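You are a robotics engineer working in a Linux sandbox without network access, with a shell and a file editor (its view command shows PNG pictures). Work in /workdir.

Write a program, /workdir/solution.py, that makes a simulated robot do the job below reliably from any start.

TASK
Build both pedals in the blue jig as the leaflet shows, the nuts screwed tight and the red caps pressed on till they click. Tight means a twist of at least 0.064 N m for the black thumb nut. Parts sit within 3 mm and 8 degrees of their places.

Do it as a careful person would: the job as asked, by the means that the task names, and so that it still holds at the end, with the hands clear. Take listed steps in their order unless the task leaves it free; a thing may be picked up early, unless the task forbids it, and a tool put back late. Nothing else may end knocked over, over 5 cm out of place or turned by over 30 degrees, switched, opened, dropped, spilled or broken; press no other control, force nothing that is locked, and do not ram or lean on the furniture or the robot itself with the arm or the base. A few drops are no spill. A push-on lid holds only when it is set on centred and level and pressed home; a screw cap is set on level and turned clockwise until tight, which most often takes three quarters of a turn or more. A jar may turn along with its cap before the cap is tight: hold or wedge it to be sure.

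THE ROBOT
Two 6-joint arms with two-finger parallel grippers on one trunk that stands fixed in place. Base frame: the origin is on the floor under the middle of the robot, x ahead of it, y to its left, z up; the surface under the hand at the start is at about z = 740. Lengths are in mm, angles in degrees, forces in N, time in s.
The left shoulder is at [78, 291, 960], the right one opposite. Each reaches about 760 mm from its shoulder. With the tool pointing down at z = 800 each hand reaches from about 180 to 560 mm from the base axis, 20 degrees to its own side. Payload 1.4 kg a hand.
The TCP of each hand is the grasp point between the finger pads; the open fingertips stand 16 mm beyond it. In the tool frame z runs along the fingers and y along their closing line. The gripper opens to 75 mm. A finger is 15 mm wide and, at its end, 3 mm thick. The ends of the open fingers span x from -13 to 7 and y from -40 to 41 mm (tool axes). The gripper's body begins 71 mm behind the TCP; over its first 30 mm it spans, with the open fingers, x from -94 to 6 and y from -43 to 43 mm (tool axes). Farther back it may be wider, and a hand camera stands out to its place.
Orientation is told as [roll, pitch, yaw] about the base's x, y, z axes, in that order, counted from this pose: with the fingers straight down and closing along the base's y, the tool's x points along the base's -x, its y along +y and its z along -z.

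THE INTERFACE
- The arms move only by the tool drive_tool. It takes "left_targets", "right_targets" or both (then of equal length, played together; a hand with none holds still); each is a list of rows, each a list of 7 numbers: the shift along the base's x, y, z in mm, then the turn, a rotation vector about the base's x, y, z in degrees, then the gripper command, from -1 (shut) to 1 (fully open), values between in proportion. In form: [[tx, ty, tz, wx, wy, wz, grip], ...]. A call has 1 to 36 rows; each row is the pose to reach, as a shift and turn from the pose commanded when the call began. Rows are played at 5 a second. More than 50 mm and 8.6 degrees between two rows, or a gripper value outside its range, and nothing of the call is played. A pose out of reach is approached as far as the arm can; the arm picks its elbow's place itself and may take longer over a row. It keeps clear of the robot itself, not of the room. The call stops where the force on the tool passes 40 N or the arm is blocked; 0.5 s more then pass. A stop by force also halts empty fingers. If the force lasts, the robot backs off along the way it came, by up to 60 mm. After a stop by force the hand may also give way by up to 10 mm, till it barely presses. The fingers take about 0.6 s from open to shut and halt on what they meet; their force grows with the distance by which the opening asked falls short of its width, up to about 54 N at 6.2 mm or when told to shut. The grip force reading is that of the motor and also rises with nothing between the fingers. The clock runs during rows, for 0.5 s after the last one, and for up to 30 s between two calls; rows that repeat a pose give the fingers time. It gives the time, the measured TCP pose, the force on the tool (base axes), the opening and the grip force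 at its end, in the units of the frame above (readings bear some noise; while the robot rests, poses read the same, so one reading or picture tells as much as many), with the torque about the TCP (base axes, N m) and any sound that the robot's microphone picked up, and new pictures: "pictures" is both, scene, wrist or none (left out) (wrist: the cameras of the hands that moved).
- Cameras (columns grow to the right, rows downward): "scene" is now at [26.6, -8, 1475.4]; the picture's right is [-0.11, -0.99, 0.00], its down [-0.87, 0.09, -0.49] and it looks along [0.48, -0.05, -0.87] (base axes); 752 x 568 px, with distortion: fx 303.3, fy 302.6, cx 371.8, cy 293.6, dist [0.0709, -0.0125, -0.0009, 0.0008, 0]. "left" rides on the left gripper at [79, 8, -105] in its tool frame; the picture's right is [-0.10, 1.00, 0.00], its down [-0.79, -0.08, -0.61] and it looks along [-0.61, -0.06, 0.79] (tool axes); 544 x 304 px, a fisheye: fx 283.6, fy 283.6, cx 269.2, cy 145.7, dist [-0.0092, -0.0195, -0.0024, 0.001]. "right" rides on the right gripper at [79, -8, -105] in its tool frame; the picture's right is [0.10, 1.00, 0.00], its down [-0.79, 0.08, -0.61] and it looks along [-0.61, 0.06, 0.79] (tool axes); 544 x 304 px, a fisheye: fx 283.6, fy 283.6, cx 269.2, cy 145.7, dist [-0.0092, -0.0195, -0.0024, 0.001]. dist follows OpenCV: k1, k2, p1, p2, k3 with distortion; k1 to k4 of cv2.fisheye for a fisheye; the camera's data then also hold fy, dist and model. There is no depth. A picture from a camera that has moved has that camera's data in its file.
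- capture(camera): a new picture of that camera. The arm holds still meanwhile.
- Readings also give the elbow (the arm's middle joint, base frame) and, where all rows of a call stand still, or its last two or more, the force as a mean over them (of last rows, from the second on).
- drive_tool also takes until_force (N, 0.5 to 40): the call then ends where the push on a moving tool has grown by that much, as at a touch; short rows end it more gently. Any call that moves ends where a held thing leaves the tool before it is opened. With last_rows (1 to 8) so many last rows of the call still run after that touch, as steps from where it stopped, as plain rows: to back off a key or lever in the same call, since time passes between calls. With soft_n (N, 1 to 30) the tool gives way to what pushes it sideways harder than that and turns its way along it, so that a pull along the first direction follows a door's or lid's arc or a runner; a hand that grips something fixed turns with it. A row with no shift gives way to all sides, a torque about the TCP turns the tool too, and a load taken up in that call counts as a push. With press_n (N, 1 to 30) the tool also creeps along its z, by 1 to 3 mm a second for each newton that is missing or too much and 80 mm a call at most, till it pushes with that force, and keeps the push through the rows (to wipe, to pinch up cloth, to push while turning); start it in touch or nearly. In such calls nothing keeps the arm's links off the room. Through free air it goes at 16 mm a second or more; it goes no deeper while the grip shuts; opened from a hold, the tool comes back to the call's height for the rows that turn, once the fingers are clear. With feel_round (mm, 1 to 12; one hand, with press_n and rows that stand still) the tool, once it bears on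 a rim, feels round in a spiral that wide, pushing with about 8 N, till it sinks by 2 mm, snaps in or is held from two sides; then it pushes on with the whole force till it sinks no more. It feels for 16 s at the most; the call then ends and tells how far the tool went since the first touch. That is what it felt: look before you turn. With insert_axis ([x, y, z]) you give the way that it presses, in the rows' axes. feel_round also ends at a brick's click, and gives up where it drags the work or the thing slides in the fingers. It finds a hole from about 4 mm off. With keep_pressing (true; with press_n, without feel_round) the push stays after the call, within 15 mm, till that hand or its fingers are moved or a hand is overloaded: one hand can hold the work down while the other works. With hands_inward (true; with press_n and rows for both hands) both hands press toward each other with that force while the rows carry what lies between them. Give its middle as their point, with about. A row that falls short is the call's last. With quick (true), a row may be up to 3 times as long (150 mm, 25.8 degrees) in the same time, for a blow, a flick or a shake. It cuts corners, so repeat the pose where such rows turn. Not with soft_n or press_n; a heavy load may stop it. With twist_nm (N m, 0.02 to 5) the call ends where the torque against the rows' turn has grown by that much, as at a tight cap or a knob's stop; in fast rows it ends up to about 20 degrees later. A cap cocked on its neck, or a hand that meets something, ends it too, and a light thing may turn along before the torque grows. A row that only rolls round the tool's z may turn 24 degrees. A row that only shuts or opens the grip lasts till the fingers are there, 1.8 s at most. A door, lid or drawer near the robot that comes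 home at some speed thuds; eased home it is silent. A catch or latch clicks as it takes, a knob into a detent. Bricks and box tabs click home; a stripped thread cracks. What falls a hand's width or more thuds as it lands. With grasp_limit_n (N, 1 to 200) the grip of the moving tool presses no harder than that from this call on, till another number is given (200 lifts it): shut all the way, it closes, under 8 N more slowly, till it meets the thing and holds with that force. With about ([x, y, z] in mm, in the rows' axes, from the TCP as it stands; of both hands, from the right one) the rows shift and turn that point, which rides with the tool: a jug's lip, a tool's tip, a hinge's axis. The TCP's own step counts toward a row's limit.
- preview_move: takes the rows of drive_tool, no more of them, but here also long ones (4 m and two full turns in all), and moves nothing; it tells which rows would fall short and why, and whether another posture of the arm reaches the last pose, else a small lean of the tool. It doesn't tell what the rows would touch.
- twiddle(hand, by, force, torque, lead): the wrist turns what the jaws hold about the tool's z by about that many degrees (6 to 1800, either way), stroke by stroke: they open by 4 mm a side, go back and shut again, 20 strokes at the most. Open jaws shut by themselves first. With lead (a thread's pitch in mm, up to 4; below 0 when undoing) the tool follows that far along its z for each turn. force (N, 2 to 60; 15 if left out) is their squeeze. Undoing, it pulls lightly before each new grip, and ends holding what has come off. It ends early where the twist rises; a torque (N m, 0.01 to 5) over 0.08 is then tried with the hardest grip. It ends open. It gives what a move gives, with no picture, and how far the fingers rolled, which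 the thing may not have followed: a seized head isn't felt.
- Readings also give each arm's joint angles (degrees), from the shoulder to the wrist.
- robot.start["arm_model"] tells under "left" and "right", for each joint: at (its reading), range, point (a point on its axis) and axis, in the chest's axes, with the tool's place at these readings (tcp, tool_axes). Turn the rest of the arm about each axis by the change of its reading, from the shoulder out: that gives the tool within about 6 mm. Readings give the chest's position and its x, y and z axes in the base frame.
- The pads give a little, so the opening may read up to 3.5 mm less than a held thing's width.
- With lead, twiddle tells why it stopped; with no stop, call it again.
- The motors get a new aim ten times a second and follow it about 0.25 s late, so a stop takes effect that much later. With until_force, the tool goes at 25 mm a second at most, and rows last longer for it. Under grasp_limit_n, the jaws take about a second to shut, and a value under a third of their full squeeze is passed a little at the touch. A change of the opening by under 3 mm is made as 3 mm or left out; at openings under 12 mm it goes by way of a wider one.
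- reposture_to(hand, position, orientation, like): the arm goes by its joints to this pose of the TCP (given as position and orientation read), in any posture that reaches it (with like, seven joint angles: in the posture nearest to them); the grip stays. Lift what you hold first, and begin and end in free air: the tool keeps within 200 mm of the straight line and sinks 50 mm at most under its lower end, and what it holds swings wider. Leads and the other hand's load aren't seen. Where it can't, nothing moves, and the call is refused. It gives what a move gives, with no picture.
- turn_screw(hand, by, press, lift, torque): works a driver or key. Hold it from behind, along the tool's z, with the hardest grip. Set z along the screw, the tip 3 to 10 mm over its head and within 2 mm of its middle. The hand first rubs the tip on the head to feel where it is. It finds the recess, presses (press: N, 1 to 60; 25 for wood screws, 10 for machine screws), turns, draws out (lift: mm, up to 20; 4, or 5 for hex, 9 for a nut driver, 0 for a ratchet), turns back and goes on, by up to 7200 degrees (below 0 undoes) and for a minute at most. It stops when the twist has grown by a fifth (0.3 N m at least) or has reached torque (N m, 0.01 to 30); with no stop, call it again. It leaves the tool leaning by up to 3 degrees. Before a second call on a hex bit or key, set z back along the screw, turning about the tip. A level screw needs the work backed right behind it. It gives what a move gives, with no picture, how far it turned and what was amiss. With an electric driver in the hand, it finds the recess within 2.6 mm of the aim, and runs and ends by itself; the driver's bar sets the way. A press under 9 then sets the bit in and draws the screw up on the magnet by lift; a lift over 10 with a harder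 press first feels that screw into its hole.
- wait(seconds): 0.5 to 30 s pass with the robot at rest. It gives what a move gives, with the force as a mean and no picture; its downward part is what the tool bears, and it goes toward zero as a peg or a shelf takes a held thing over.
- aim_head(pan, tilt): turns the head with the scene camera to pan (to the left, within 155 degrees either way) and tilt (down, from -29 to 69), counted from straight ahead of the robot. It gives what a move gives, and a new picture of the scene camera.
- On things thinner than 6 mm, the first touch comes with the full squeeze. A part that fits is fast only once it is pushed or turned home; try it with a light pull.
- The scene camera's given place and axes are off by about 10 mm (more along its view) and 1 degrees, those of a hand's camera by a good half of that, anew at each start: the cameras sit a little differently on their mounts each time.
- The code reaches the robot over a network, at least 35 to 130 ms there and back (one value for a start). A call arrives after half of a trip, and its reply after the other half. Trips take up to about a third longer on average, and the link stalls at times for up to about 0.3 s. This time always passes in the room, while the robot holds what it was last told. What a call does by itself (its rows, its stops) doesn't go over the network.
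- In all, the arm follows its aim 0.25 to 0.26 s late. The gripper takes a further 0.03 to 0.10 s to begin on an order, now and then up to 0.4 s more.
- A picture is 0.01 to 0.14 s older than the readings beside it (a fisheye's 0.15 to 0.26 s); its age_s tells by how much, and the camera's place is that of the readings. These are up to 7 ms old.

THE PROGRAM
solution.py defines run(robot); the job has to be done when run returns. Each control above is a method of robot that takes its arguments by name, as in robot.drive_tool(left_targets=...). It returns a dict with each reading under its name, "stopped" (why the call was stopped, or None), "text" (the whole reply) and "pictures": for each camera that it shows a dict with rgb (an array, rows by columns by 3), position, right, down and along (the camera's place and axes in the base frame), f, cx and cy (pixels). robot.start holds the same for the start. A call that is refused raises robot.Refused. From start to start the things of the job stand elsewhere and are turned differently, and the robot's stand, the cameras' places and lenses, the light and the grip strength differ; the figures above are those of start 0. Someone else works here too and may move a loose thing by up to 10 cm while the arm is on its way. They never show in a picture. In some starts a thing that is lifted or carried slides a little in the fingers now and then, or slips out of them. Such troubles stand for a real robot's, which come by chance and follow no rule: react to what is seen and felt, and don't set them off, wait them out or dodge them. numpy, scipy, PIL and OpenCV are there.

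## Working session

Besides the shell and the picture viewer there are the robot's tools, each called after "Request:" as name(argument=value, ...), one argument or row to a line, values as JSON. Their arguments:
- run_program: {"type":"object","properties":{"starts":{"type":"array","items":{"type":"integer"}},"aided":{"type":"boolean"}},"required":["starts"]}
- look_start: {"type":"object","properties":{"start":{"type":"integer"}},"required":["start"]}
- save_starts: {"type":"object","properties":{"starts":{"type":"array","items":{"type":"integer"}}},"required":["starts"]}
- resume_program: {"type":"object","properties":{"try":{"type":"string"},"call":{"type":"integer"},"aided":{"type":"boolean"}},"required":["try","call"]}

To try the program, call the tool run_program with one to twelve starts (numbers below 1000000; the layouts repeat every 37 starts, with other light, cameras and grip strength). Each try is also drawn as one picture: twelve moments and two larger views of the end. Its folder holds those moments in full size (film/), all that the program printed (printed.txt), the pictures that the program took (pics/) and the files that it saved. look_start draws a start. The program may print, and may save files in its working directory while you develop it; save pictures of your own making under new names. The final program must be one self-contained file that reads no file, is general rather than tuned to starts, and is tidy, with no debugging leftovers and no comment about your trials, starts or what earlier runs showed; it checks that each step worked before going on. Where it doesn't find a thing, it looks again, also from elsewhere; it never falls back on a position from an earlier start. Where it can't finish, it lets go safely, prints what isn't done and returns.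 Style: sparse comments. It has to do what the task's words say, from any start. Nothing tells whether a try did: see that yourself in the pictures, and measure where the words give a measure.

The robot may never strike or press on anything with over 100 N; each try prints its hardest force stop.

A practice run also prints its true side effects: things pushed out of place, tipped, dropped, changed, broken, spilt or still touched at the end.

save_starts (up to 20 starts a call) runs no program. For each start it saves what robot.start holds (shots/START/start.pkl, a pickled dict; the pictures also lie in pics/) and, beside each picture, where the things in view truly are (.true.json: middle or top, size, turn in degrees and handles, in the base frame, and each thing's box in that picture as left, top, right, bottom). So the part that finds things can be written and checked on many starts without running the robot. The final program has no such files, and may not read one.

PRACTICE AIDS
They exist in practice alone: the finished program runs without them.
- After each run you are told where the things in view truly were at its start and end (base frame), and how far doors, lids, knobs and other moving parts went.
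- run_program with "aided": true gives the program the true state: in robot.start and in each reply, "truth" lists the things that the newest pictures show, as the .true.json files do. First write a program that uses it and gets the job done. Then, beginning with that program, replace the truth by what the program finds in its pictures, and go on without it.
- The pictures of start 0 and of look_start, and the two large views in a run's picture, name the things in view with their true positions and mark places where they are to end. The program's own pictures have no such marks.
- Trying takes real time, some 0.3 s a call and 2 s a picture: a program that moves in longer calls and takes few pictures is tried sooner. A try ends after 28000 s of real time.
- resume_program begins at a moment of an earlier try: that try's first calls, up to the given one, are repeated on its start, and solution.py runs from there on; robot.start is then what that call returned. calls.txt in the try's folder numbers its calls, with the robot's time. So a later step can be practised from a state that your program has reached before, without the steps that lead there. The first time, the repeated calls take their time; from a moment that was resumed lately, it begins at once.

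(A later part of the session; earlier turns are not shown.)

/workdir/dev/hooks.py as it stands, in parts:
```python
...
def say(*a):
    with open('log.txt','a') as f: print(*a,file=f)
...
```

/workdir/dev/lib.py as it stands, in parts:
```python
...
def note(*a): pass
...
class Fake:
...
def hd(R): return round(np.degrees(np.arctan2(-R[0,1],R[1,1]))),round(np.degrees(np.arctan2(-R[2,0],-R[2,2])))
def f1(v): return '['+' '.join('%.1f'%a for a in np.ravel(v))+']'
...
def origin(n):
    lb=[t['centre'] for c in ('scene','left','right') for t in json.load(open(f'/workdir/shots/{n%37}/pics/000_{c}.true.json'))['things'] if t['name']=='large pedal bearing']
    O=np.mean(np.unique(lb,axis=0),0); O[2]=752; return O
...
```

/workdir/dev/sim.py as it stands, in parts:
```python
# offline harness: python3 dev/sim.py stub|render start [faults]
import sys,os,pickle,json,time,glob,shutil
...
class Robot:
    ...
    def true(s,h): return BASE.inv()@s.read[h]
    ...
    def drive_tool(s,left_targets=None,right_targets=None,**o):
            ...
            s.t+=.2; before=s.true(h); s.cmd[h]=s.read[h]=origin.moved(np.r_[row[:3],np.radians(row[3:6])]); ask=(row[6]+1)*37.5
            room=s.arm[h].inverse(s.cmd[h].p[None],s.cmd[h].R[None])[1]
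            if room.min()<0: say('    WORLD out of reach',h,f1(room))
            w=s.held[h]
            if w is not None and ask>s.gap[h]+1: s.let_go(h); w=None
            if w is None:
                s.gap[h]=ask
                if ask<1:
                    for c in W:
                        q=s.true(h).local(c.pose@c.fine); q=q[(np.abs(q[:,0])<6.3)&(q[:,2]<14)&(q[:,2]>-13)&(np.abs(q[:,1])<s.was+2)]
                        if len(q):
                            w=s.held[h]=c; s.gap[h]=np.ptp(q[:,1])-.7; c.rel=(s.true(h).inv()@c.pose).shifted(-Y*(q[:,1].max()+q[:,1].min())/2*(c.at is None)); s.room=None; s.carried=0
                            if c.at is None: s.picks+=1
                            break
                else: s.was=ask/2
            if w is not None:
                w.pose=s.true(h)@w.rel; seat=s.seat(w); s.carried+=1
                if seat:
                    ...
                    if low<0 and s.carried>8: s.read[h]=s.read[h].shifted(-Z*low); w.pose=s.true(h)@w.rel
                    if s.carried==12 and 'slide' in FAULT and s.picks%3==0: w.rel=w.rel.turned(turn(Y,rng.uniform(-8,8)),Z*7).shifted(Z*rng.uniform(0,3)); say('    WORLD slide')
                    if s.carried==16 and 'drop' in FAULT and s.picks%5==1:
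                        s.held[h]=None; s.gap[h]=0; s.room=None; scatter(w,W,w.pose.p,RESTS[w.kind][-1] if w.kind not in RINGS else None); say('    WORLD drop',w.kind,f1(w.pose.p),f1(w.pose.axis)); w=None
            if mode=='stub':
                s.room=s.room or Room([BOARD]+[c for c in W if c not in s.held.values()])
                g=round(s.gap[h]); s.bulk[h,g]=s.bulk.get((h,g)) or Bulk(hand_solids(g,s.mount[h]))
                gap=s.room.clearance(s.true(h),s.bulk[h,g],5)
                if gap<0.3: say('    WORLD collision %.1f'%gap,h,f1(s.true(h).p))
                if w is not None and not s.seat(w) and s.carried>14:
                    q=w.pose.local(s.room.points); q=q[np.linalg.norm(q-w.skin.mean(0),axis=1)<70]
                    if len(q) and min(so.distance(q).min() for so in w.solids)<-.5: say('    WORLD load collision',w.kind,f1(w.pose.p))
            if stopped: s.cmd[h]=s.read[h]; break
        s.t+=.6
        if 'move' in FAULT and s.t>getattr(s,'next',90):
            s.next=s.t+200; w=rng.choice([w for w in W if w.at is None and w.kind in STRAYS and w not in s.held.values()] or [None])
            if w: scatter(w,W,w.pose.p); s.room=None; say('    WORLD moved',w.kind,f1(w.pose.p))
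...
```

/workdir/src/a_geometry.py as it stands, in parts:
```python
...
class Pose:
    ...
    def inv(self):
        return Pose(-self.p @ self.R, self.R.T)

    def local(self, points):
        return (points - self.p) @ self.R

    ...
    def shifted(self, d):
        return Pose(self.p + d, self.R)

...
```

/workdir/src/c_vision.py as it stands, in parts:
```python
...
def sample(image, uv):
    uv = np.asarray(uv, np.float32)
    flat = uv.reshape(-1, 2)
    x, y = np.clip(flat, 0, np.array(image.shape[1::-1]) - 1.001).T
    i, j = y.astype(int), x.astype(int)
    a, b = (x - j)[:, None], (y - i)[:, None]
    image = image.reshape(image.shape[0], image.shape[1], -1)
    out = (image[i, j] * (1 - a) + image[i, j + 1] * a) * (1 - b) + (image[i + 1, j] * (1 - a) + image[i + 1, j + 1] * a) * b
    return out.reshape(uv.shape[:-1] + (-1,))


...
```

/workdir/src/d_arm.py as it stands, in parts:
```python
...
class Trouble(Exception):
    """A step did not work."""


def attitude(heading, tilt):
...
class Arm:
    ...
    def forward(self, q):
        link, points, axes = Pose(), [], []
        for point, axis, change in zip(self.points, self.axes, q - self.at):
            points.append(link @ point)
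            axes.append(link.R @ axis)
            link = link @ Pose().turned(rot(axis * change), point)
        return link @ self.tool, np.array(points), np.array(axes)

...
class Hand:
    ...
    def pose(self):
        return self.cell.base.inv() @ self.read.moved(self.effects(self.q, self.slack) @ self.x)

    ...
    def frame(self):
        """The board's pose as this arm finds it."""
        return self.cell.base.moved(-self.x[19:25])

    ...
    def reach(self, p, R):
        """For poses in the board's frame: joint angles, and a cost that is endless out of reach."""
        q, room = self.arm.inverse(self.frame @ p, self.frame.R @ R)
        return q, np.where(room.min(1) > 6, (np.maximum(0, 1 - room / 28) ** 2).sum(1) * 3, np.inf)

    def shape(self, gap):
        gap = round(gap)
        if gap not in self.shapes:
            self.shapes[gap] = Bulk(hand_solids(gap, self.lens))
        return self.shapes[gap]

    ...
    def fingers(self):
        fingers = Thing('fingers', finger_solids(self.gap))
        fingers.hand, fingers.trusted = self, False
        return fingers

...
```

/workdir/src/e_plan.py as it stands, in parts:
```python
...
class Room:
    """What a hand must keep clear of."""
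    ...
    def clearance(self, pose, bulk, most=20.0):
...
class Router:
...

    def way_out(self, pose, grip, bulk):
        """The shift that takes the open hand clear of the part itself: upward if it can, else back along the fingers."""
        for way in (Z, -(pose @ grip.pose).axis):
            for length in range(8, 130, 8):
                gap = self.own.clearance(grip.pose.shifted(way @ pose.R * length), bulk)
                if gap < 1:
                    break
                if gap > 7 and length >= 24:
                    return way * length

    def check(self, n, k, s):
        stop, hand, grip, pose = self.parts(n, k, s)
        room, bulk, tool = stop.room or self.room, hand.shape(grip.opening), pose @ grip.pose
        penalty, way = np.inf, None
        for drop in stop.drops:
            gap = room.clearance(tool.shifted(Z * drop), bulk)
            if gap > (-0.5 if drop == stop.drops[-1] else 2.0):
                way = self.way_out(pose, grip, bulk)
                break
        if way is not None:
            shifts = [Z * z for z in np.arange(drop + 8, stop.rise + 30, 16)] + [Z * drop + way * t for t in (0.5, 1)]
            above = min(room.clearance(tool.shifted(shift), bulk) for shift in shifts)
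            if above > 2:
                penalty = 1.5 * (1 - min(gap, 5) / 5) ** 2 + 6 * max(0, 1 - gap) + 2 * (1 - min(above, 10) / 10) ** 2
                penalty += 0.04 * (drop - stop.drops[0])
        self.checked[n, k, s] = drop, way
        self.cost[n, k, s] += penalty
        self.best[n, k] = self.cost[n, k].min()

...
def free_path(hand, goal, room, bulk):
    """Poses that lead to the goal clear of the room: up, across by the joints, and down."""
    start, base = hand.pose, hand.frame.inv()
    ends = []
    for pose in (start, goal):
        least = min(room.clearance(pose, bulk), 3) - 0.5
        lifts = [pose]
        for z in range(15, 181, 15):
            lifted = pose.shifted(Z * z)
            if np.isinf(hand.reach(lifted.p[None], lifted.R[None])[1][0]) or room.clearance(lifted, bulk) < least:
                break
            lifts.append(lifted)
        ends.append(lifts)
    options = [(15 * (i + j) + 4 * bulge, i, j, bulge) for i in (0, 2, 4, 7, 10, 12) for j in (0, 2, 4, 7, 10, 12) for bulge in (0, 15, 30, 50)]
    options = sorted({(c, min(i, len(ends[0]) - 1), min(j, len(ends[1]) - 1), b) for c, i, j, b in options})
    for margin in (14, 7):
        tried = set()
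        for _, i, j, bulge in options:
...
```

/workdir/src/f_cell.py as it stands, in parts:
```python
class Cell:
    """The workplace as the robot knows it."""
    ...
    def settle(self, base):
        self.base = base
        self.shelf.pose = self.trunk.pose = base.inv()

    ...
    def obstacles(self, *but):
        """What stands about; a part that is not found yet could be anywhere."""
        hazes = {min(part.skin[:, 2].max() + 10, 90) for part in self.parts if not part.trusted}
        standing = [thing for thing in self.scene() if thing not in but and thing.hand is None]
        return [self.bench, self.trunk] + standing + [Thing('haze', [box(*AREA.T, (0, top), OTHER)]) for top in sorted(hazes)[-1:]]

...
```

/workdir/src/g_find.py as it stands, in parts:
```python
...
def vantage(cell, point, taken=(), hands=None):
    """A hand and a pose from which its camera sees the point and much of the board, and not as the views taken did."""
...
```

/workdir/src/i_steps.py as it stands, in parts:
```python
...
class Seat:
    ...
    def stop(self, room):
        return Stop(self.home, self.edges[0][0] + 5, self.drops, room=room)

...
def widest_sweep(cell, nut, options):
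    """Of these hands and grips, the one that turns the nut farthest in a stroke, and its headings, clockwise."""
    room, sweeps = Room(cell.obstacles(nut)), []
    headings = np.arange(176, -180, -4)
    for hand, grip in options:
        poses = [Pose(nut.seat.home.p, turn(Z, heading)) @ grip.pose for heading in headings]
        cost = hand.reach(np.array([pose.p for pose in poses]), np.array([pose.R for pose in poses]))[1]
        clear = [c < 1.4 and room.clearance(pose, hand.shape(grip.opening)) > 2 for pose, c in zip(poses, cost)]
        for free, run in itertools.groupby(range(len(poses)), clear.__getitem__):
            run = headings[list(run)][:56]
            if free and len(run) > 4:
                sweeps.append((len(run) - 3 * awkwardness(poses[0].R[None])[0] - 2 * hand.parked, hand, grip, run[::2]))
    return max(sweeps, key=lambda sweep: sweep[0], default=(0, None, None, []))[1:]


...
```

```bash
cd /workdir && grep -v -E '^    miss|^  edge|^  shut|^  lowered|checkpoint' off/stub_1/log.txt | cut -c1-170 | head -90
```

```text
base [332.0 -75.0 752.0] 0.0
later body [-11.0 -313.0 0.0] 0.3 (c24 t47 r3)
later body [204.0 282.0 0.0] 0.7 (c24 t47 r3)
later cap [40.5 33.7 0.0] 0.3 (c24 t47 r3)
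later cap [72.7 -27.7 0.0] 0.1 (c24 t47 r4)
route spindle r(0,10)(0,10) g[0.0 60.0] d0 to[149.8 -64.0] 0.0  (c24 t47 r4)
pick spindle [102.9 -280.0 2.0] r(0,10)(0,10) g[0.0 60.0] d0 to[149.8 -64.0] (c24 t47 r4)
route spindle l(20,15)(-40,15) g[0.0 60.0] d0 to[149.8 64.0] 0.1  (c41 t79 r4)
pick spindle [102.9 280.0 2.0] l(20,15)(-40,15) g[0.0 60.0] d0 to[149.8 64.0] (c41 t79 r4)
    WORLD out of reach left [136.6 48.7 -22.0 6.1 87.1 114.5]
    WORLD out of reach left [136.6 48.7 -22.0 6.1 87.1 114.5]
route seal r(45,20)(15,20) g[0.0 2.0] d20 to[149.8 64.0] 1.3  (c58 t108 r6)
pick seal [0.0 155.0 10.0] r(45,20)(15,20) g[0.0 2.0] d20 to[149.8 64.0] (c58 t108 r6)
    WORLD out of reach left [138.1 50.6 -17.3 6.2 87.1 114.3]
    WORLD out of reach left [139.7 52.4 -12.8 6.4 87.1 114.1]
    WORLD out of reach left [140.8 54.9 -6.1 7.1 87.1 113.9]
    WORLD out of reach left [139.6 56.2 -3.6 6.7 87.1 113.7]
route seal r(45,10)(15,10) g[0.0 2.0] d24 to[149.8 -64.0] 1.3  (c74 t141 r9)
pick seal [0.0 -155.0 10.0] r(45,10)(15,10) g[0.0 2.0] d24 to[149.8 -64.0] (c74 t141 r9)
route large bearing r(45,15)(15,15) g[0.0 3.5] d16 to[149.8 -64.0] 1.2  (c89 t166 r11)
pick large bearing [0.0 -45.0 10.0] r(45,15)(15,15) g[0.0 3.5] d16 to[149.8 -64.0] (c89 t166 r11)
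route large bearing r(45,20)(30,20) g[0.0 3.5] d16 to[149.8 64.0] 1.2  (c104 t190 r12)
pick large bearing [0.0 45.0 10.0] r(45,20)(30,20) g[0.0 3.5] d16 to[149.8 64.0] (c104 t190 r12)
route body l(52,25)(-45,25) g[0.0 71.0] d0 to[149.8 64.0] 0.7  (c119 t215 r13)
pick body [204.0 282.0 0.0] l(52,25)(-45,25) g[0.0 71.0] d0 to[149.8 64.0] (c119 t215 r13)
route body r(-101,20)(0,20) g[0.0 71.0] d0 to[149.8 -64.0] 0.3  (c141 t254 r13)
pick body [-11.0 -313.0 0.0] r(-101,20)(0,20) g[0.0 71.0] d0 to[149.8 -64.0] (c141 t254 r13)
route small bearing r(15,15)(0,15) g[0.0 3.0] d8 to[149.8 -64.0] 1.3  (c163 t292 r16)
pick small bearing [0.0 -210.0 10.0] r(15,15)(0,15) g[0.0 3.0] d8 to[149.8 -64.0] (c163 t292 r16)
    WORLD collision -0.5 right [147.7 -64.1 122.3]
    WORLD collision -1.3 right [147.7 -64.1 120.5]
    WORLD collision -1.3 right [147.7 -64.1 120.5]
    WORLD collision -1.3 right [147.7 -64.1 120.5]
route small bearing r(0,20)(45,20) g[0.0 3.0] d8 to[149.8 64.0] 1.5  (c178 t314 r17)
pick small bearing [0.0 210.0 10.0] r(0,20)(45,20) g[0.0 3.0] d8 to[149.8 64.0] (c178 t314 r17)
    WORLD collision -0.1 right [147.7 62.0 122.4]
    WORLD collision -0.8 right [147.7 62.0 120.6]
    WORLD collision -0.8 right [147.7 62.0 120.6]
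    WORLD collision -0.8 right [147.7 62.0 120.6]
route bush r(0,20)(15,20) g[0.0 4.0] d6 to[149.8 64.0] 1.2  (c193 t337 r19)
pick bush [0.0 100.0 10.0] r(0,20)(15,20) g[0.0 4.0] d6 to[149.8 64.0] (c193 t337 r19)
    WORLD collision 0.3 right [-2.6 99.9 21.6]
    WORLD collision 0.3 right [-2.6 99.9 21.6]
    WORLD collision 0.3 right [-2.6 99.9 21.6]
    WORLD collision 0.3 right [-2.6 99.9 21.6]
    WORLD collision 0.3 right [-2.6 99.9 21.6]
    WORLD collision 0.3 right [-2.6 99.9 21.6]
    WORLD collision 0.3 right [-2.6 99.9 21.6]
route bush r(0,15)(45,15) g[0.0 4.0] d6 to[149.8 -64.0] 1.0  (c209 t359 r20)
pick bush [0.0 -100.0 10.0] r(0,15)(45,15) g[0.0 4.0] d6 to[149.8 -64.0] (c209 t359 r20)
    WORLD collision 0.3 right [-1.9 -99.9 21.5]
    WORLD collision 0.3 right [-1.9 -99.9 21.5]
    WORLD collision 0.3 right [-1.9 -99.9 21.5]
    WORLD collision 0.3 right [-1.9 -99.9 21.5]
    WORLD collision 0.3 right [-1.9 -99.9 21.5]
    WORLD collision 0.3 right [-1.9 -99.9 21.5]
    WORLD collision 0.3 right [-1.9 -99.9 21.5]
route nut r(15,15)(15,15) g[0.0 5.5] d3 to[149.8 -64.0] 0.4  (c225 t381 r21)
pick nut [0.0 -265.0 10.0] r(15,15)(15,15) g[0.0 5.5] d3 to[149.8 -64.0] (c225 t381 r21)
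  first stroke [112] [-80]
tighten right (0,5) 128 -88 (c242 t411 r22)
  stroke h 5.3 firm 0 stopped 0 after 224 gap 15.5 F[0.0 0.0 0.0] lag[0.0 0.0 0.6] [0.0 0.0 0.0]
  stroke h 4.7 firm 0 stopped 0 after 224 gap 15.5 F[0.0 0.0 0.0] lag[0.0 0.0 0.0] [0.0 0.0 0.0]
  stroke h 4.1 firm 0 stopped 0 after 224 gap 15.5 F[0.0 0.0 0.0] lag[0.0 0.0 0.0] [0.0 0.0 0.0]
  stroke h 3.5 firm 0 stopped 0 after 224 gap 15.5 F[0.0 0.0 0.0] lag[0.0 0.0 0.0] [0.0 0.0 0.0]
    WORLD collision -2.1 right [149.9 -64.2 130.0]
    WORLD collision -2.1 right [149.9 -64.2 130.0]
    WORLD collision -2.1 right [149.9 -64.2 130.0]
    WORLD collision -2.1 right [149.9 -64.2 130.0]
    WORLD collision -2.1 right [149.9 -64.2 130.0]
  stroke h 2.9 firm 0 stopped 0 after 8 gap 12.3 F[0.0 0.0 0.0] lag[0.0 0.0 0.0] [0.0]
TROUBLE the nut does not get tight (c269 t485 r23)
tighten right (0,5) 128 -88 (c271 t490 r24)
    WORLD collision -2.1 right [149.9 -64.2 130.0]
    WORLD collision -2.1 right [149.9 -64.2 130.0]
    WORLD collision -2.1 right [149.9 -64.2 130.0]
    WORLD collision -2.1 right [149.9 -64.2 130.0]
    WORLD collision -2.1 right [149.9 -64.2 130.0]
  stroke h 2.9 firm 0 stopped 0 after 8 gap 12.3 F[0.0 0.0 0.0] lag[0.0 0.0 0.0] [0.0]
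TROUBLE the nut does not get tight (c278 t500 r24)
tighten right (0,5) 128 -88 (c280 t504 r25)
    WORLD collision -2.1 right [149.9 -64.2 130.0]
    WORLD collision -2.1 right [149.9 -64.2 130.0]
    WORLD collision -2.1 right [149.9 -64.2 130.0]
    WORLD collision -2.1 right [149.9 -64.2 130.0]
    WORLD collision -2.1 right [149.9 -64.2 130.0]
  stroke h 2.9 firm 0 stopped 0 after 8 gap 12.3 F[0.0 0.0 0.0] lag[0.0 0.0 0.0] [0.0]
TROUBLE the nut does not get tight (c287 t514 r26)
tighten right (0,5) 128 -88 (c289 t519 r27)
    WORLD collision -2.1 right [149.9 -64.2 130.0]
```

```bash
cd /workdir && cat > dev/ed.py <<'EOF'
def sub(f,a,b,n=1):
    f=f if '/' in f else '/workdir/src/'+[x for x in __import__('os').listdir('/workdir/src') if x.startswith(f+'_')][0]
    s=open(f).read(); assert s.count(a)>=1,(f,a)
    assert n==0 or s.count(a)==1,('ambiguous',f,a)
    open(f,'w').write(s.replace(a,b))
EOF
python3 - <<'EOF'
exec(open('/workdir/dev/ed.py').read())
sub('dev/sim.py','''                    for c in W:
                        q=s.true''','''                    def wide(c):
                        q=s.true(h).local(c.pose@c.fine); q=q[(np.abs(q[:,0])<6.3)&(q[:,2]<14)&(q[:,2]>-13)&(np.abs(q[:,1])<s.was+2)]
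                        return -np.ptp(q[:,1]) if len(q) else 0
                    for c in sorted(W,key=wide):
                        q=s.true''')
sub('dev/sim.py','if gap<0.3:','if gap<0:')
sub('e','''    def way_out(self, pose, grip, bulk):
        """The shift that takes the open hand clear of the part itself: upward if it can, else back along the fingers."""
        for way in (Z, -(pose @ grip.pose).axis):
            for length in range(8, 130, 8):
                gap = self.own.clearance(grip.pose.shifted(way @ pose.R * length), bulk)
                if gap < 1:
                    break
''','''    def way_out(self, hand, pose, grip):
        """The shift that takes the open hand clear of the part itself: upward if it can, else back along the fingers."""
        tool = pose @ grip.pose
        for way in (Z, -tool.axis):
            for length in range(8, 130, 8):
                gap = self.own.clearance(grip.pose.shifted(way @ pose.R * length), hand.shape(grip.opening))
                if gap < 1 or not hand.reaches(tool.shifted(way * length)):
                    break
''')
sub('e','''            gap = room.clearance(tool.shifted(Z * drop), bulk)
            if gap > (-0.5 if drop == stop.drops[-1] else 2.0):
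                way = self.way_out(pose, grip, bulk)
''','''            gap = room.clearance(tool.shifted(Z * drop), bulk)
            if drop == stop.drops[-1] or min(gap, room.clearance(tool.shifted(Z * drop), hand.shape(grip.width))) > 2:
                way = self.way_out(hand, pose.shifted(Z * drop), grip) if gap > -0.5 else None
''')
sub('e','if np.isinf(hand.reach(lifted.p[None], lifted.R[None])[1][0]) or room','if not hand.reaches(lifted) or room')
sub('d','''    def shape(self, gap):''','''    def reaches(self, pose):
        return np.isfinite(self.reach(pose.p[None], pose.R[None])[1][0])

    def shape(self, gap):''')
EOF
export OMP_NUM_THREADS=1; time python3 dev/sim.py stub 1 2>&1 | tail -30; grep -v -E '^    miss|^  edge|^  shut|^  lowered|checkpoint|^pick' off/stub_1/log.txt | cut -c1-170 | tail -n +6 | uniq | head -90
```

```text
Both pedals are built.
stub 1  placed 20 of 20 sim t 937 cpu 51 looks 147 {'WORLD coll': 2, 'WORLD load': 6, 'out of reach': 8}
route spindle r(0,10)(0,10) g[0.0 60.0] d0 to[149.8 -64.0] 0.0  (c24 t47 r4)
route spindle l(20,15)(-40,15) g[0.0 60.0] d0 to[149.8 64.0] 0.1  (c41 t79 r5)
route seal r(45,20)(15,20) g[0.0 2.0] d20 to[149.8 64.0] 1.3  (c58 t108 r8)
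route seal r(45,10)(15,10) g[0.0 2.0] d24 to[149.8 -64.0] 1.3  (c74 t141 r13)
route large bearing r(45,15)(15,15) g[0.0 3.5] d16 to[149.8 -64.0] 1.2  (c89 t166 r17)
route large bearing r(45,20)(30,20) g[0.0 3.5] d16 to[149.8 64.0] 1.2  (c104 t190 r20)
route body l(52,25)(-45,25) g[0.0 71.0] d0 to[149.8 64.0] 0.7  (c119 t215 r21)
route body r(-101,20)(0,20) g[0.0 71.0] d0 to[149.8 -64.0] 0.3  (c141 t253 r22)
route small bearing r(15,15)(45,15) g[0.0 3.0] d12 to[149.8 -64.0] 0.9  (c163 t291 r27)
route small bearing r(0,20)(45,20) g[0.0 3.0] d12 to[149.8 64.0] 1.1  (c179 t314 r30)
route bush r(0,20)(0,20) g[0.0 4.0] d6 to[149.8 64.0] 1.2  (c195 t337 r33)
route bush r(0,15)(45,15) g[0.0 4.0] d6 to[149.8 -64.0] 1.0  (c211 t358 r37)
route nut r(15,15)(15,15) g[0.0 5.5] d3 to[149.8 -64.0] 0.4  (c227 t381 r38)
  first stroke [112] [-80]
tighten right (0,5) 128 -88 (c244 t410 r40)
  stroke h 5.3 firm 0 stopped 0 after 224 gap 15.5 F[0.0 0.0 0.0] lag[0.0 -0.0 0.6] [0.0 0.0 0.0]
  stroke h 4.7 firm 0 stopped 0 after 224 gap 15.5 F[0.0 0.0 0.0] lag[0.0 -0.0 0.0] [0.0 0.0 0.0]
  stroke h 4.1 firm 0 stopped 0 after 224 gap 15.5 F[0.0 0.0 0.0] lag[0.0 -0.0 0.0] [0.0 0.0 0.0]
  stroke h 3.5 firm 0 stopped 0 after 224 gap 15.5 F[0.0 0.0 0.0] lag[0.0 -0.0 0.0] [0.0 0.0 0.0]
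  stroke h 2.9 firm 0 stopped 0 after 224 gap 15.5 F[0.0 0.0 0.0] lag[0.0 -0.0 0.0] [0.0 0.0 0.0]
  stroke h 2.3 firm 0 stopped 0 after 224 gap 15.5 F[0.0 0.0 0.0] lag[0.0 -0.0 0.0] [0.0 0.0 0.0]
  stroke h 1.7 firm 0 stopped 0 after 224 gap 15.5 F[0.0 0.0 0.0] lag[0.0 -0.0 0.0] [0.0 0.0 0.0]
  stroke h 1.1 firm 0 stopped 0 after 224 gap 15.5 F[0.0 0.0 0.0] lag[0.0 -0.0 0.0] [0.0 0.0 0.0]
  STOP stopped: the torque grew by the amount asked
  stroke h 0.5 firm 0 stopped 1 after 184 gap 15.5 F[0.0 0.0 0.0] lag[0.0 0.0 0.0] [0.0 0.0 0.0]
  STOP stopped: the torque grew by the amount asked
  stroke h 0.0 firm 1 stopped 1 after 16 gap 15.5 F[0.0 0.0 0.0] lag[0.0 0.0 0.0] [0.0 0.0 0.0]
route nut l(15,20)(-45,20) g[0.0 5.5] d3 to[149.8 64.0] 0.6  (c297 t561 r43)
  first stroke [12] [-92]
    WORLD out of reach left [138.2 49.7 -22.0 1.2 71.3 62.4]
tighten right (0,30) 112 -40 (c315 t594 r45)
    WORLD out of reach left [139.7 51.9 -16.2 1.8 71.7 63.5]
    WORLD out of reach left [139.4 53.4 -12.8 1.7 72.1 64.6]
    WORLD out of reach left [138.1 55.8 -6.0 2.6 72.5 65.8]
    WORLD out of reach left [137.0 57.2 -3.6 2.3 72.9 66.9]
    WORLD out of reach right [137.7 54.8 -0.8 -0.4 58.2 36.1]
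  stroke h 5.5 firm 0 stopped 0 after 160 gap 15.5 F[0.0 0.0 0.0] lag[0.0 -0.0 0.8] [0.0 0.0 0.0]
  stroke h 5.1 firm 0 stopped 0 after 160 gap 15.5 F[0.0 0.0 0.0] lag[0.0 -0.0 0.8] [0.0 0.0 0.0]
  stroke h 4.7 firm 0 stopped 0 after 160 gap 15.5 F[0.0 0.0 0.0] lag[0.0 -0.0 0.1] [0.0 0.0 0.0]
  stroke h 4.2 firm 0 stopped 0 after 160 gap 15.5 F[0.0 0.0 0.0] lag[0.0 -0.0 0.1] [0.0 0.0 0.0]
  stroke h 3.8 firm 0 stopped 0 after 160 gap 15.5 F[0.0 0.0 0.0] lag[0.0 -0.0 0.1] [0.0 0.0 0.0]
  stroke h 3.4 firm 0 stopped 0 after 160 gap 15.5 F[0.0 0.0 0.0] lag[0.0 -0.0 0.1] [0.0 0.0 0.0]
  stroke h 3.0 firm 0 stopped 0 after 160 gap 15.5 F[0.0 0.0 0.0] lag[0.0 -0.0 0.1] [0.0 0.0 0.0]
  stroke h 2.6 firm 0 stopped 0 after 160 gap 15.5 F[0.0 0.0 0.0] lag[0.0 -0.0 0.1] [0.0 0.0 0.0]
  stroke h 2.1 firm 0 stopped 0 after 160 gap 15.5 F[0.0 0.0 0.0] lag[0.0 -0.0 0.1] [0.0 0.0 0.0]
  stroke h 1.7 firm 0 stopped 0 after 160 gap 15.5 F[0.0 0.0 0.0] lag[0.0 -0.0 0.1] [0.0 0.0 0.0]
  stroke h 1.3 firm 0 stopped 0 after 160 gap 15.5 F[0.0 0.0 0.0] lag[0.0 -0.0 0.1] [0.0 0.0 0.0]
  stroke h 0.9 firm 0 stopped 0 after 160 gap 15.5 F[0.0 0.0 0.0] lag[0.0 -0.0 0.1] [0.0 0.0 0.0]
  stroke h 0.4 firm 0 stopped 0 after 160 gap 15.5 F[0.0 0.0 0.0] lag[0.0 -0.0 0.1] [0.0 0.0 0.0]
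  STOP stopped: the torque grew by the amount asked
  stroke h 0.0 firm 0 stopped 1 after 24 gap 15.5 F[0.0 0.0 0.0] lag[0.0 0.0 0.0] [0.0 0.0 0.0]
  STOP stopped: the torque grew by the amount asked
  stroke h 0.0 firm 1 stopped 1 after 16 gap 15.5 F[0.0 0.0 0.0] lag[0.0 0.0 0.0] [0.0 0.0 0.0]
route cap r(0,20)(45,20) g[0.0 15.0] d0 to[149.8 64.0] 0.3  (c394 t776 r48)
    WORLD load collision cap [147.0 62.1 102.2]
  press 5 [-2.5 -1.7 -4.7][-0.5 0.8 -0.0] gap 25.3 F[0.0 0.0 0.0] lag[0.0 0.0 0.0] snap
    WORLD collision -0.2 right [146.6 61.4 118.5]
    WORLD load collision cap [147.3 62.3 99.4]
    WORLD collision -0.2 right [146.6 61.4 118.5]
    WORLD load collision cap [147.3 62.3 99.4]
  press 8 [-2.3 -1.6 -7.6][-0.5 0.7 -0.0] gap 25.3 F[0.0 0.0 0.0] lag[0.0 0.0 0.0] snap
route cap r(90,15)(0,15) g[0.0 15.0] d0 to[149.8 -64.0] 0.1  (c414 t805 r49)
    WORLD load collision cap [147.3 -64.9 103.3]
  press 5 [-2.3 -0.8 -3.7][-0.3 0.7 0.0] gap 25.3 F[0.0 0.0 0.0] lag[0.0 0.0 0.0] 
  press 8 [-2.1 -0.8 -3.0][-0.2 0.6 0.0] gap 25.3 F[0.0 0.0 0.0] lag[0.0 0.0 2.9] snap
  press 11 [-2.0 -0.8 -3.0][-0.2 0.6 0.0] gap 25.3 F[0.0 0.0 0.0] lag[0.0 0.0 5.1] snap
route reflector r(0,15)(0,15) g[0.0 53.0] d10 to[149.8 -100.9] 0.6  (c435 t835 r49)
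route reflector r(0,15)(0,15) g[0.0 53.0] d10 to[149.8 -27.1] 0.6  (c450 t857 r50)
route reflector r(0,20)(0,20) g[0.0 53.0] d10 to[149.8 27.1] 0.9  (c465 t878 r50)
route reflector l(0,20)(0,20) g[0.0 53.0] d10 to[149.8 100.9] 1.0  (c480 t902 r51)
END [] (c499 t937 r52)
real	0m52.369s
user	0m51.419s
sys	0m0.190s
```

```bash
cd /workdir && python3 - <<'EOF'
exec(open('/workdir/dev/ed.py').read())
sub('i','''        clear = [c < 1.4 and room.clearance(pose, hand.shape(grip.opening)) > 2 for pose, c in zip(poses, cost)]
''','''        clear = [c < 1.4 and hand.reaches(pose.shifted(Z * 26)) and room.clearance(pose, hand.shape(grip.opening)) > 2
                 for pose, c in zip(poses, cost)]
''')
EOF
export OMP_NUM_THREADS=1; (timeout 560 python3 dev/sim.py render 0 > off/r0.txt 2>&1 &) ; for n in 3 10 15 19 23; do timeout 200 python3 dev/sim.py stub $n 2>&1 | tail -8; done; cat off/r0.txt; tail -3 off/render_0/log.txt
```

```text
Both pedals are built.
stub 3  placed 20 of 20 sim t 1023 cpu 43 looks 161 {'WORLD coll': 7, 'WORLD load': 9, 'set down': 1}
Both pedals are built.
stub 10  placed 20 of 20 sim t 993 cpu 76 looks 156 {'WORLD load': 2, 'set down': 2, 'in the way': 1}
Both pedals are built.
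stub 15  placed 20 of 20 sim t 1275 cpu 77 looks 202 {'WORLD coll': 9, 'WORLD load': 14, 'set down': 6}
Both pedals are built.
stub 19  placed 20 of 20 sim t 978 cpu 33 looks 154 {'WORLD coll': 5, 'WORLD load': 9}
Trying again: cannot reshape array of size 0 into shape (0,31,newaxis)
Trying again: cannot reshape array of size 0 into shape (0,31,newaxis)
Trying again: cannot reshape array of size 0 into shape (0,31,newaxis)
Trying again: cannot reshape array of size 0 into shape (0,31,newaxis)
Trying again: cannot reshape array of size 0 into shape (0,31,newaxis)
Giving up: cannot reshape array of size 0 into shape (0,31,newaxis)
Stopped: a step failed 6 times
Not fitted: large bearing, large bearing, bush, bush, seal, seal, small bearing, small bearing, nut, nut, reflector, reflector, reflector, reflector, spindle, spindle, body, body, cap, cap
render 0  placed 0 of 20 sim t 351 cpu 86 looks 57 {'TROUBLE': 6, 'Traceback': 6}

TROUBLE cannot reshape array of size 0 into shape (0,31,newaxis) (c146 t348 r87)
END ['large bearing', 'large bearing', 'bush', 'bush', 'seal', 'seal', 'small bearing', 'small bearing', 'nut', 'nut', 'reflector', 'reflector', 'reflector', 'reflector', 'spindle', 'spindle', 'body', 'body', 'cap', 'cap'] (c147 t351 r87)
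```

```bash
cd /workdir && head -50 off/render_0/log.txt | cut -c1-200; for n in 3 15; do grep -E 'WORLD|^route|^later|in the way' off/stub_$n/log.txt | grep -v -E 'cap \[14[0-9]' | cut -c1-190 | uniq | head -70; done
```

```text
base [332.7 -25.0 752.0] 0.0
  #0 c5 l 650 0.93 e[0.0 -0.8 -0.0][0.0 -0.1 -0.1]
  #1 c8 r 661 0.83 e[0.2 0.9 -0.0][-0.0 -0.0 0.1]
  hunt body [('0.30', '[199.0 220.0]'), ('0.18', '[-79.0 -388.0]'), ('0.18', '[-79.0 388.0]')]
  #2 c11 l 664 0.84 e[0.2 -0.0 -0.1][-0.1 0.0 -0.0]
  #3 c13 l 523 0.89 e[0.1 0.2 0.0][0.1 -0.1 0.0]
  inspect body [199.0 220.0 10.0] -> [180.0 215.0 4.1] [-0.0 0.0 1.0] merit 1.51 (0.96 0.96 0.01) lead 0.38
  hunt body [('0.33', '[61.0 -190.0]'), ('0.22', '[385.0 24.0]'), ('0.19', '[385.0 302.0]')]
  #4 c16 r 730 0.92 e[0.1 -0.2 -0.2][0.1 0.0 0.0]
  #5 c18 r 730 0.91 e[0.1 -0.2 -0.1][-0.1 0.0 -0.0]
  inspect body [61.0 -190.0 10.0] -> [47.9 -182.0 -0.1] [0.0 -0.0 1.0] merit 1.52 (0.96 0.96 0.01) lead 0.46
  hunt cap [('0.42', '[-79.0 -258.0]'), ('0.41', '[-61.0 -326.0]'), ('0.07', '[103.0 -230.0]')]
  #6 c20 r 672 0.92 e[-0.1 -0.8 -0.1][0.0 -0.0 -0.3]
  #7 c22 r 606 0.95 e[-0.5 -0.6 -0.1][-0.0 0.0 -0.1]
  #8 c24 r 724 0.99 e[-0.1 0.2 0.1][-0.0 0.0 0.1]
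  inspect cap [-61.0 -326.0 -2.0] -> [-58.9 -328.9 -12.1] [-0.0 -0.0 1.0] merit 1.57 (1.00 0.95 0.00) lead 0.57
  hunt cap [('0.44', '[-79.0 -258.0]'), ('0.06', '[101.0 226.0]'), ('0.05', '[99.0 170.0]')]
  #9 c26 r 672 0.91 e[0.0 -0.2 -0.2][0.0 -0.0 -0.1]
  #10 c29 l 928 0.97 e[-0.0 -0.1 -0.1][-0.0 0.0 -0.0]
  #11 c31 l 785 0.99 e[0.2 0.2 -0.0][0.1 0.0 0.0]
  inspect cap [101.0 226.0 10.0] -> [86.2 218.0 6.0] [-0.1 0.2 1.0] merit -0.42 (0.02 -0.22 0.15) lead 0.00
  #12 c33 l 709 0.99 e[0.7 2.0 0.0][-0.0 0.0 0.3]
  #13 c35 l 1007 0.98 e[-0.1 0.3 -0.1][0.0 -0.0 0.0]
  inspect cap [99.0 170.0 10.0] -> [86.8 159.2 2.0] [0.1 0.4 0.9] merit -0.39 (0.00 -0.14 0.15) lead 0.10
  #14 c37 l 775 0.98 e[0.3 0.2 0.0][-0.0 0.0 -0.0]
  hunt cap [('0.49', '[-77.0 -252.0]'), ('0.11', '[137.0 -312.0]'), ('0.11', '[133.0 -230.0]')]
  #15 c40 r 671 0.98 e[0.1 0.4 0.1][-0.0 -0.0 0.1]
Traceback (most recent call last):
  File "/workdir/src/i_steps.py", line 275, in persist
    recover(cell)
    ~~~~~~~^^^^^^
  File "/workdir/src/i_steps.py", line 222, in recover
    relocate(cell, part, view)
    ~~~~~~~~^^^^^^^^^^^^^^^^^^
  File "/workdir/src/i_steps.py", line 211, in relocate
    hunt(cell, part, view)
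    ~~~~^^^^^^^^^^^^^^^^^^
  File "/workdir/src/g_find.py", line 284, in hunt
    if inspect(cell, part, place, [seen]):
       ~~~~~~~^^^^^^^^^^^^^^^^^^^^^^^^^^^
  File "/workdir/src/g_find.py", line 246, in inspect
    (merit, best), *others = candidates(cell.scene(), part.kind, views, place)
                             ~~~~~~~~~~^^^^^^^^^^^^^^^^^^^^^^^^^^^^^^^^^^^^^^^
  File "/workdir/src/g_find.py", line 232, in candidates
    fit(views, known + [thing], [thing], only=[thing], reaches=(5, 4, 3, 2))
    ~~~^^^^^^^^^^^^^^^^^^^^^^^^^^^^^^^^^^^^^^^^^^^^^^^^^^^^^^^^^^^^^^^^^^^^^
  File "/workdir/src/c_vision.py", line 285, in fit
    miss, weight = edges.find(view, reach)
                   ~~~~~~~~~~^^^^^^^^^^^^^
  File "/workdir/src/c_vision.py", line 205, in find
later body [-68.0 -42.0 -12.0] 0.7 (c25 t59 r4)
later body [304.0 33.6 1.0] inf (c25 t59 r7)
route body l(-2,40)(-120,-50) g[0.0 71.0] d0 to[150.0 168.0] > l(15,30)(-45,30) g[0.0 71.0] d0 to[149.8 64.0] 11.1 to wait (c25 t59 r7)
    WORLD let go body [150.0 167.9 0.0] drop 0.0
    WORLD collision -1.0 left [145.4 160.0 75.3]
route body l(15,30)(-45,30) g[0.0 71.0] d0 to[149.8 64.0] 1.1 to wait (c45 t98 r9)
later cap [83.8 126.0 0.0] 0.7 (c45 t98 r9)
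later cap [193.0 -310.0 -12.0] 3.8 (c45 t98 r12)
route spindle r(20,15)(20,15) g[0.0 60.0] d0 to[149.8 -64.0] 0.0  (c45 t98 r12)
route spindle l(10,20)(-50,20) g[0.0 60.0] d0 to[149.8 64.0] 0.2  (c62 t129 r13)
route seal l(45,25)(-30,25) g[0.0 2.0] d16 to[149.8 64.0] 1.6  (c79 t160 r14)
route seal r(45,20)(15,20) g[0.0 2.0] d20 to[149.8 -64.0] 1.3  (c94 t185 r16)
route large bearing r(45,20)(30,20) g[0.0 3.5] d16 to[149.8 -64.0] 1.2  (c110 t214 r18)
route large bearing l(-45,25)(-30,25) g[0.0 3.5] d12 to[149.8 64.0] 1.4  (c125 t240 r19)
route body l(15,30)(-45,30) g[0.0 71.0] d0 to[149.8 64.0] 1.1  (c141 t270 r20)
route body r(29,25)(45,25) g[0.0 71.0] d0 to[149.8 -64.0] 0.7  (c162 t301 r20)
route small bearing r(0,20)(45,20) g[0.0 3.0] d12 to[149.8 -64.0] 1.1  (c184 t339 r23)
route small bearing l(15,25)(-45,25) g[0.0 3.0] d12 to[149.8 64.0] 1.6  (c200 t361 r25)
route bush l(0,25)(0,25) g[0.0 4.0] d6 to[149.8 64.0] 1.6  (c217 t388 r26)
route bush r(0,20)(0,20) g[0.0 4.0] d6 to[149.8 -64.0] 1.2  (c233 t411 r28)
route nut r(15,20)(15,20) g[0.0 5.5] d3 to[149.8 -64.0] 0.6  (c250 t438 r29)
route nut l(15,25)(-45,25) g[0.0 5.5] d3 to[149.8 64.0] 1.0  (c345 t642 r33)
route cap l(-90,25)(-45,25) g[0.0 15.0] d0 to[149.8 64.0] 0.7  (c451 t858 r37)
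    WORLD collision -0.2 left [145.6 67.0 118.8]
    WORLD collision -0.7 left [145.8 66.9 117.1]
route cap r(0,20)(30,20) g[0.0 20.0] d0 to[149.8 -64.0] 3.8  (c471 t887 r41)
route reflector r(0,20)(0,20) g[0.0 53.0] d10 to[149.8 -100.9] 0.9  (c492 t920 r42)
route reflector r(0,25)(0,25) g[0.0 53.0] d10 to[149.8 -27.1] 1.2  (c507 t942 r43)
route reflector l(0,30)(0,30) g[0.0 53.0] d10 to[149.8 27.1] 1.9  (c522 t963 r43)
route reflector l(0,20)(0,20) g[0.0 53.0] d10 to[149.8 100.9] 1.2  (c539 t993 r44)
later body [178.0 130.6 31.0] 20.4 (c25 t64 r5)
later body [164.1 -323.5 7.5] 14.8 (c25 t64 r11)
later cap [225.8 42.8 1.0] inf (c25 t64 r20)
route cap l(-12,45)(-90,45) g[0.0 7.0] d0 to[50.0 13.5] > r(90,50)(-90,-40) g[0.0 15.0] d0 to[45.0 -250.0] > r(0,40)(30,40) g[0.0 15.0] d0 to[149.8 64.0] 23.3 to wait (c25 t64 r29)
    WORLD let go cap [50.2 13.7 13.0] drop 0.0
route cap r(90,50)(-90,-40) g[0.0 15.0] d0 to[45.0 -250.0] > r(0,40)(30,40) g[0.0 15.0] d0 to[149.8 64.0] 11.5 to wait (c45 t104 r40)
    WORLD let go cap [45.0 -249.9 0.0] drop 0.0
route cap r(0,40)(30,40) g[0.0 15.0] d0 to[149.8 64.0] 3.0 to wait (c66 t149 r41)
route spindle r(0,25)(0,25) g[0.0 60.0] d0 to[149.8 -64.0] 0.6  (c66 t149 r41)
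route spindle l(0,30)(0,30) g[0.0 60.0] d0 to[149.8 64.0] 1.1  (c82 t174 r42)
route seal l(45,30)(-30,30) g[0.0 2.0] d12 to[149.8 64.0] 2.2  (c99 t206 r43)
route seal r(45,30)(15,30) g[0.0 2.0] d12 to[149.8 -64.0] 2.1  (c114 t230 r44)
route large bearing r(45,30)(15,30) g[0.0 3.5] d8 to[149.8 -64.0] 1.8  (c130 t261 r46)
route large bearing l(45,30)(-30,30) g[0.0 3.5] d8 to[149.8 64.0] 1.9  (c145 t287 r47)
route body l(18,45)(-90,45) g[0.0 71.0] d0 to[50.0 40.0] > r(90,35)(150,-55) g[0.0 71.0] d0 to[55.0 70.0] > l(15,40)(-45,40) g[0.0 71.0] d0 to[149.8 64.0] 20.4  (c161 t318 r49)
    WORLD let go body [50.0 40.1 43.2] drop 0.0
route body r(90,35)(150,-55) g[0.0 71.0] d0 to[55.0 70.0] > l(15,40)(-45,40) g[0.0 71.0] d0 to[149.8 64.0] 9.6  (c180 t351 r51)
    WORLD let go body [55.1 69.9 0.0] drop 0.0
route body l(15,40)(-45,40) g[0.0 71.0] d0 to[149.8 64.0] 2.7  (c201 t394 r52)
route body r(63,15)(0,10) g[0.0 46.0] d0 to[90.0 -0.0] > l(0,45)(-150,-45) g[0.0 36.0] d0 to[50.0 0.0] > r(30,35)(0,35) g[0.0 71.0] d0 to[149.8 -64.0] 14.8  (c223 t431 r57)
    WORLD let go body [90.1 -0.1 12.9] drop 0.0
route body l(0,45)(-150,-45) g[0.0 36.0] d0 to[50.0 0.0] > r(30,35)(0,35) g[0.0 71.0] d0 to[149.8 -64.0] 9.3  (c243 t469 r58)
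    WORLD let go body [50.1 0.1 0.0] drop 0.0
route body r(30,35)(0,35) g[0.0 71.0] d0 to[149.8 -64.0] 1.8  (c264 t516 r60)
route small bearing r(15,30)(15,30) g[0.0 3.0] d13 to[149.8 -64.0] 2.2  (c286 t553 r61)
route small bearing l(15,30)(-30,30) g[0.0 3.0] d12 to[149.8 64.0] 2.4  (c302 t575 r62)
route bush l(0,30)(-30,30) g[0.0 4.0] d6 to[149.8 64.0] 2.3  (c319 t603 r63)
route bush r(0,30)(45,30) g[0.0 4.0] d6 to[149.8 -64.0] 2.1  (c335 t626 r65)
route nut r(15,30)(0,30) g[0.0 5.5] d3 to[149.8 -64.0] 1.6  (c352 t654 r66)
route nut l(15,30)(-30,30) g[0.0 5.5] d3 to[149.8 64.0] 1.9  (c462 t872 r70)
route cap r(0,40)(30,40) g[0.0 15.0] d0 to[149.8 64.0] 3.0  (c583 t1104 r73)
    WORLD collision -0.3 right [143.0 59.7 116.7]
    WORLD collision -0.7 right [143.2 59.9 114.0]
    WORLD collision -0.7 right [143.4 60.0 111.4]
    WORLD collision -0.6 right [144.7 60.9 115.1]
route cap r(0,30)(0,30) g[0.0 15.0] d0 to[149.8 -64.0] 1.3  (c604 t1140 r75)
    WORLD collision -0.7 right [143.9 -65.3 117.6]
    WORLD collision -1.4 right [144.1 -65.2 115.7]
route reflector r(0,25)(0,25) g[0.0 53.0] d10 to[149.8 -100.9] 1.7  (c624 t1169 r75)
route reflector r(0,35)(0,35) g[0.0 53.0] d10 to[149.8 -27.1] 2.7  (c639 t1192 r76)
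route reflector l(0,40)(0,40) g[0.0 53.0] d10 to[149.8 27.1] 3.6  (c654 t1215 r76)
route reflector l(0,30)(0,30) g[0.0 53.0] d10 to[149.8 100.9] 2.0  (c671 t1246 r77)
```

```bash
cd /workdir && python3 - <<'EOF'
exec(open('/workdir/dev/ed.py').read())
sub('c',"    return out.reshape(uv.shape[:-1] + (-1,))","    return out.reshape(uv.shape[:-1] + image.shape[2:])")
sub('d','''    """A step did not work."""
''','''    """A step did not work."""
    def __init__(self, text): super().__init__(text); say('  raised:', text) #DEV
''')
EOF
export OMP_NUM_THREADS=1; timeout 60 python3 dev/sim.py render 0 ; head -30 off/render_0/log.txt | cut -c1-200
```

```text
base [332.7 -25.0 752.0] 0.0
  #0 c5 l 650 0.93 e[0.0 -0.8 -0.0][0.0 -0.1 -0.1]
  #1 c8 r 661 0.83 e[0.2 0.9 -0.0][-0.0 -0.0 0.1]
  hunt body [('0.30', '[199.0 220.0]'), ('0.18', '[-79.0 -388.0]'), ('0.18', '[-79.0 388.0]')]
  #2 c11 l 664 0.84 e[0.2 -0.0 -0.1][-0.1 0.0 -0.0]
  #3 c13 l 523 0.89 e[0.1 0.2 0.0][0.1 -0.1 0.0]
  inspect body [199.0 220.0 10.0] -> [180.0 215.0 4.1] [-0.0 0.0 1.0] merit 1.51 (0.96 0.96 0.01) lead 0.38
  hunt body [('0.33', '[61.0 -190.0]'), ('0.22', '[385.0 24.0]'), ('0.19', '[385.0 302.0]')]
  #4 c16 r 730 0.92 e[0.1 -0.2 -0.2][0.1 0.0 0.0]
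  #5 c18 r 730 0.91 e[0.1 -0.2 -0.1][-0.1 0.0 -0.0]
  inspect body [61.0 -190.0 10.0] -> [47.9 -182.0 -0.1] [0.0 -0.0 1.0] merit 1.52 (0.96 0.96 0.01) lead 0.46
  hunt cap [('0.42', '[-79.0 -258.0]'), ('0.41', '[-61.0 -326.0]'), ('0.07', '[103.0 -230.0]')]
  #6 c20 r 672 0.92 e[-0.1 -0.8 -0.1][0.0 -0.0 -0.3]
  raised: no free way for the right hand
  #7 c22 r 606 0.95 e[-0.5 -0.6 -0.1][-0.0 0.0 -0.1]
  #8 c24 r 724 0.99 e[-0.1 0.2 0.1][-0.0 0.0 0.1]
  inspect cap [-61.0 -326.0 -2.0] -> [-58.9 -328.9 -12.1] [-0.0 -0.0 1.0] merit 1.57 (1.00 0.95 0.00) lead 0.57
  hunt cap [('0.44', '[-79.0 -258.0]'), ('0.06', '[101.0 226.0]'), ('0.05', '[99.0 170.0]')]
  #9 c26 r 672 0.91 e[0.0 -0.2 -0.2][0.0 -0.0 -0.1]
  raised: no free way for the right hand
  #10 c29 l 928 0.97 e[-0.0 -0.1 -0.1][-0.0 0.0 -0.0]
  #11 c31 l 785 0.99 e[0.2 0.2 -0.0][0.1 0.0 0.0]
  inspect cap [101.0 226.0 10.0] -> [86.2 218.0 6.0] [-0.1 0.2 1.0] merit -0.42 (0.02 -0.22 0.15) lead 0.00
  #12 c33 l 709 0.99 e[0.7 2.0 0.0][-0.0 0.0 0.3]
  #13 c35 l 1007 0.98 e[-0.1 0.3 -0.1][0.0 -0.0 0.0]
  inspect cap [99.0 170.0 10.0] -> [86.8 159.2 2.0] [0.1 0.4 0.9] merit -0.39 (0.00 -0.14 0.15) lead 0.10
  #14 c37 l 775 0.98 e[0.3 0.2 0.0][-0.0 0.0 -0.0]
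  hunt cap [('0.49', '[-77.0 -252.0]'), ('0.11', '[137.0 -312.0]'), ('0.11', '[133.0 -230.0]')]
  #15 c40 r 671 0.98 e[0.1 0.4 0.1][-0.0 -0.0 0.1]
  inspect cap [137.0 -312.0 10.0] -> [105.6 -270.5 -8.2] [-0.1 -0.3 0.9] merit -0.22 (0.00 -0.32 0.01) lead 0.13
```

```bash
cd /workdir && cat > t1.py <<'EOF'
exec(open('dev/lib.py').read())
c=Cell(Fake(0)); c.settle(Pose(origin(0)))
for p in c.parts:
    if p.kind=='body': p.trusted=True; p.pose=Pose((180,215,4))
h=c.hands[1]
pt=np.array([-79,-258,-2.])
class V: pass
hh,a=vantage(c,pt); print(hh.side,f1(a.p),hd(a.R)); v=V(); v.camera=a@h.mount
h.note(c.base@a)
hh,b=vantage(c,pt,[v]); print(hh.side,f1(b.p),hd(b.R))
room=Room(c.obstacles()); bulk=h.shape(75)
for P in (a,b):
    print(np.degrees(h.reach(P.p[None],P.R[None])[0]),[(round(room.clearance(P.shifted(Z*z),bulk)),h.reaches(P.shifted(Z*z))) for z in range(0,181,15)])
qa,qb=(h.reach(P.p[None],P.R[None])[0][0] for P in (a,b))
for t in np.linspace(0,1,11):
    P=h.frame.inv()@h.arm.forward(qa+t*(qb-qa))[0]; print(f1(P.p),hd(P.R),[round(Room([o]).clearance(P,bulk)) for o in (c.trunk,c.bench,c.obstacles()[-1])])
print(np.degrees(h.arm.range))
EOF
python3 t1.py
```

```text
right [-94.0 -266.7 96.5] (30, 10)
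right [-54.8 -140.8 91.1] (-45, 20)
[[  4.66 -13.17 146.41  37.71  85.74 -24.98]] [(14, np.True_), (14, np.True_), (14, np.True_), (14, np.True_), (14, np.True_), (14, np.True_), (14, np.True_), (14, np.True_), (14, np.True_), (14, np.True_), (12, np.True_), (12, np.True_), (17, np.True_)]
[[ 35.16   3.21 133.    40.25 109.7   79.56]] [(20, np.True_), (20, np.True_), (20, np.True_), (20, np.True_), (20, np.True_), (20, np.True_), (20, np.True_), (20, np.True_), (20, np.True_), (20, np.True_), (20, np.True_), (20, np.True_), (20, np.False_)]
[-94.0 -266.7 96.5] (30, 10) [14, 20, 20]
[-93.2 -256.5 97.2] (22, 9) [-2, 20, 20]
[-91.6 -245.5 97.7] (15, 8) [-9, 20, 20]
[-89.2 -233.8 97.8] (7, 8) [-3, 20, 20]
[-86.0 -221.5 97.5] (0, 8) [5, 20, 20]
[-82.2 -208.7 96.9] (-8, 9) [20, 20, 20]
[-77.7 -195.6 96.0] (-16, 11) [20, 20, 20]
[-72.6 -182.1 94.8] (-23, 13) [20, 20, 20]
[-67.0 -168.5 93.5] (-31, 15) [20, 20, 20]
[-61.0 -154.7 92.2] (-38, 18) [20, 20, 20]
[-54.8 -140.8 91.1] (-45, 20) [20, 20, 20]
[[-148.  173.]
 [ -88.  118.]
 [   2.  175.]
 [ -88.   88.]
 [   2.  178.]
 [-118.  118.]]
```

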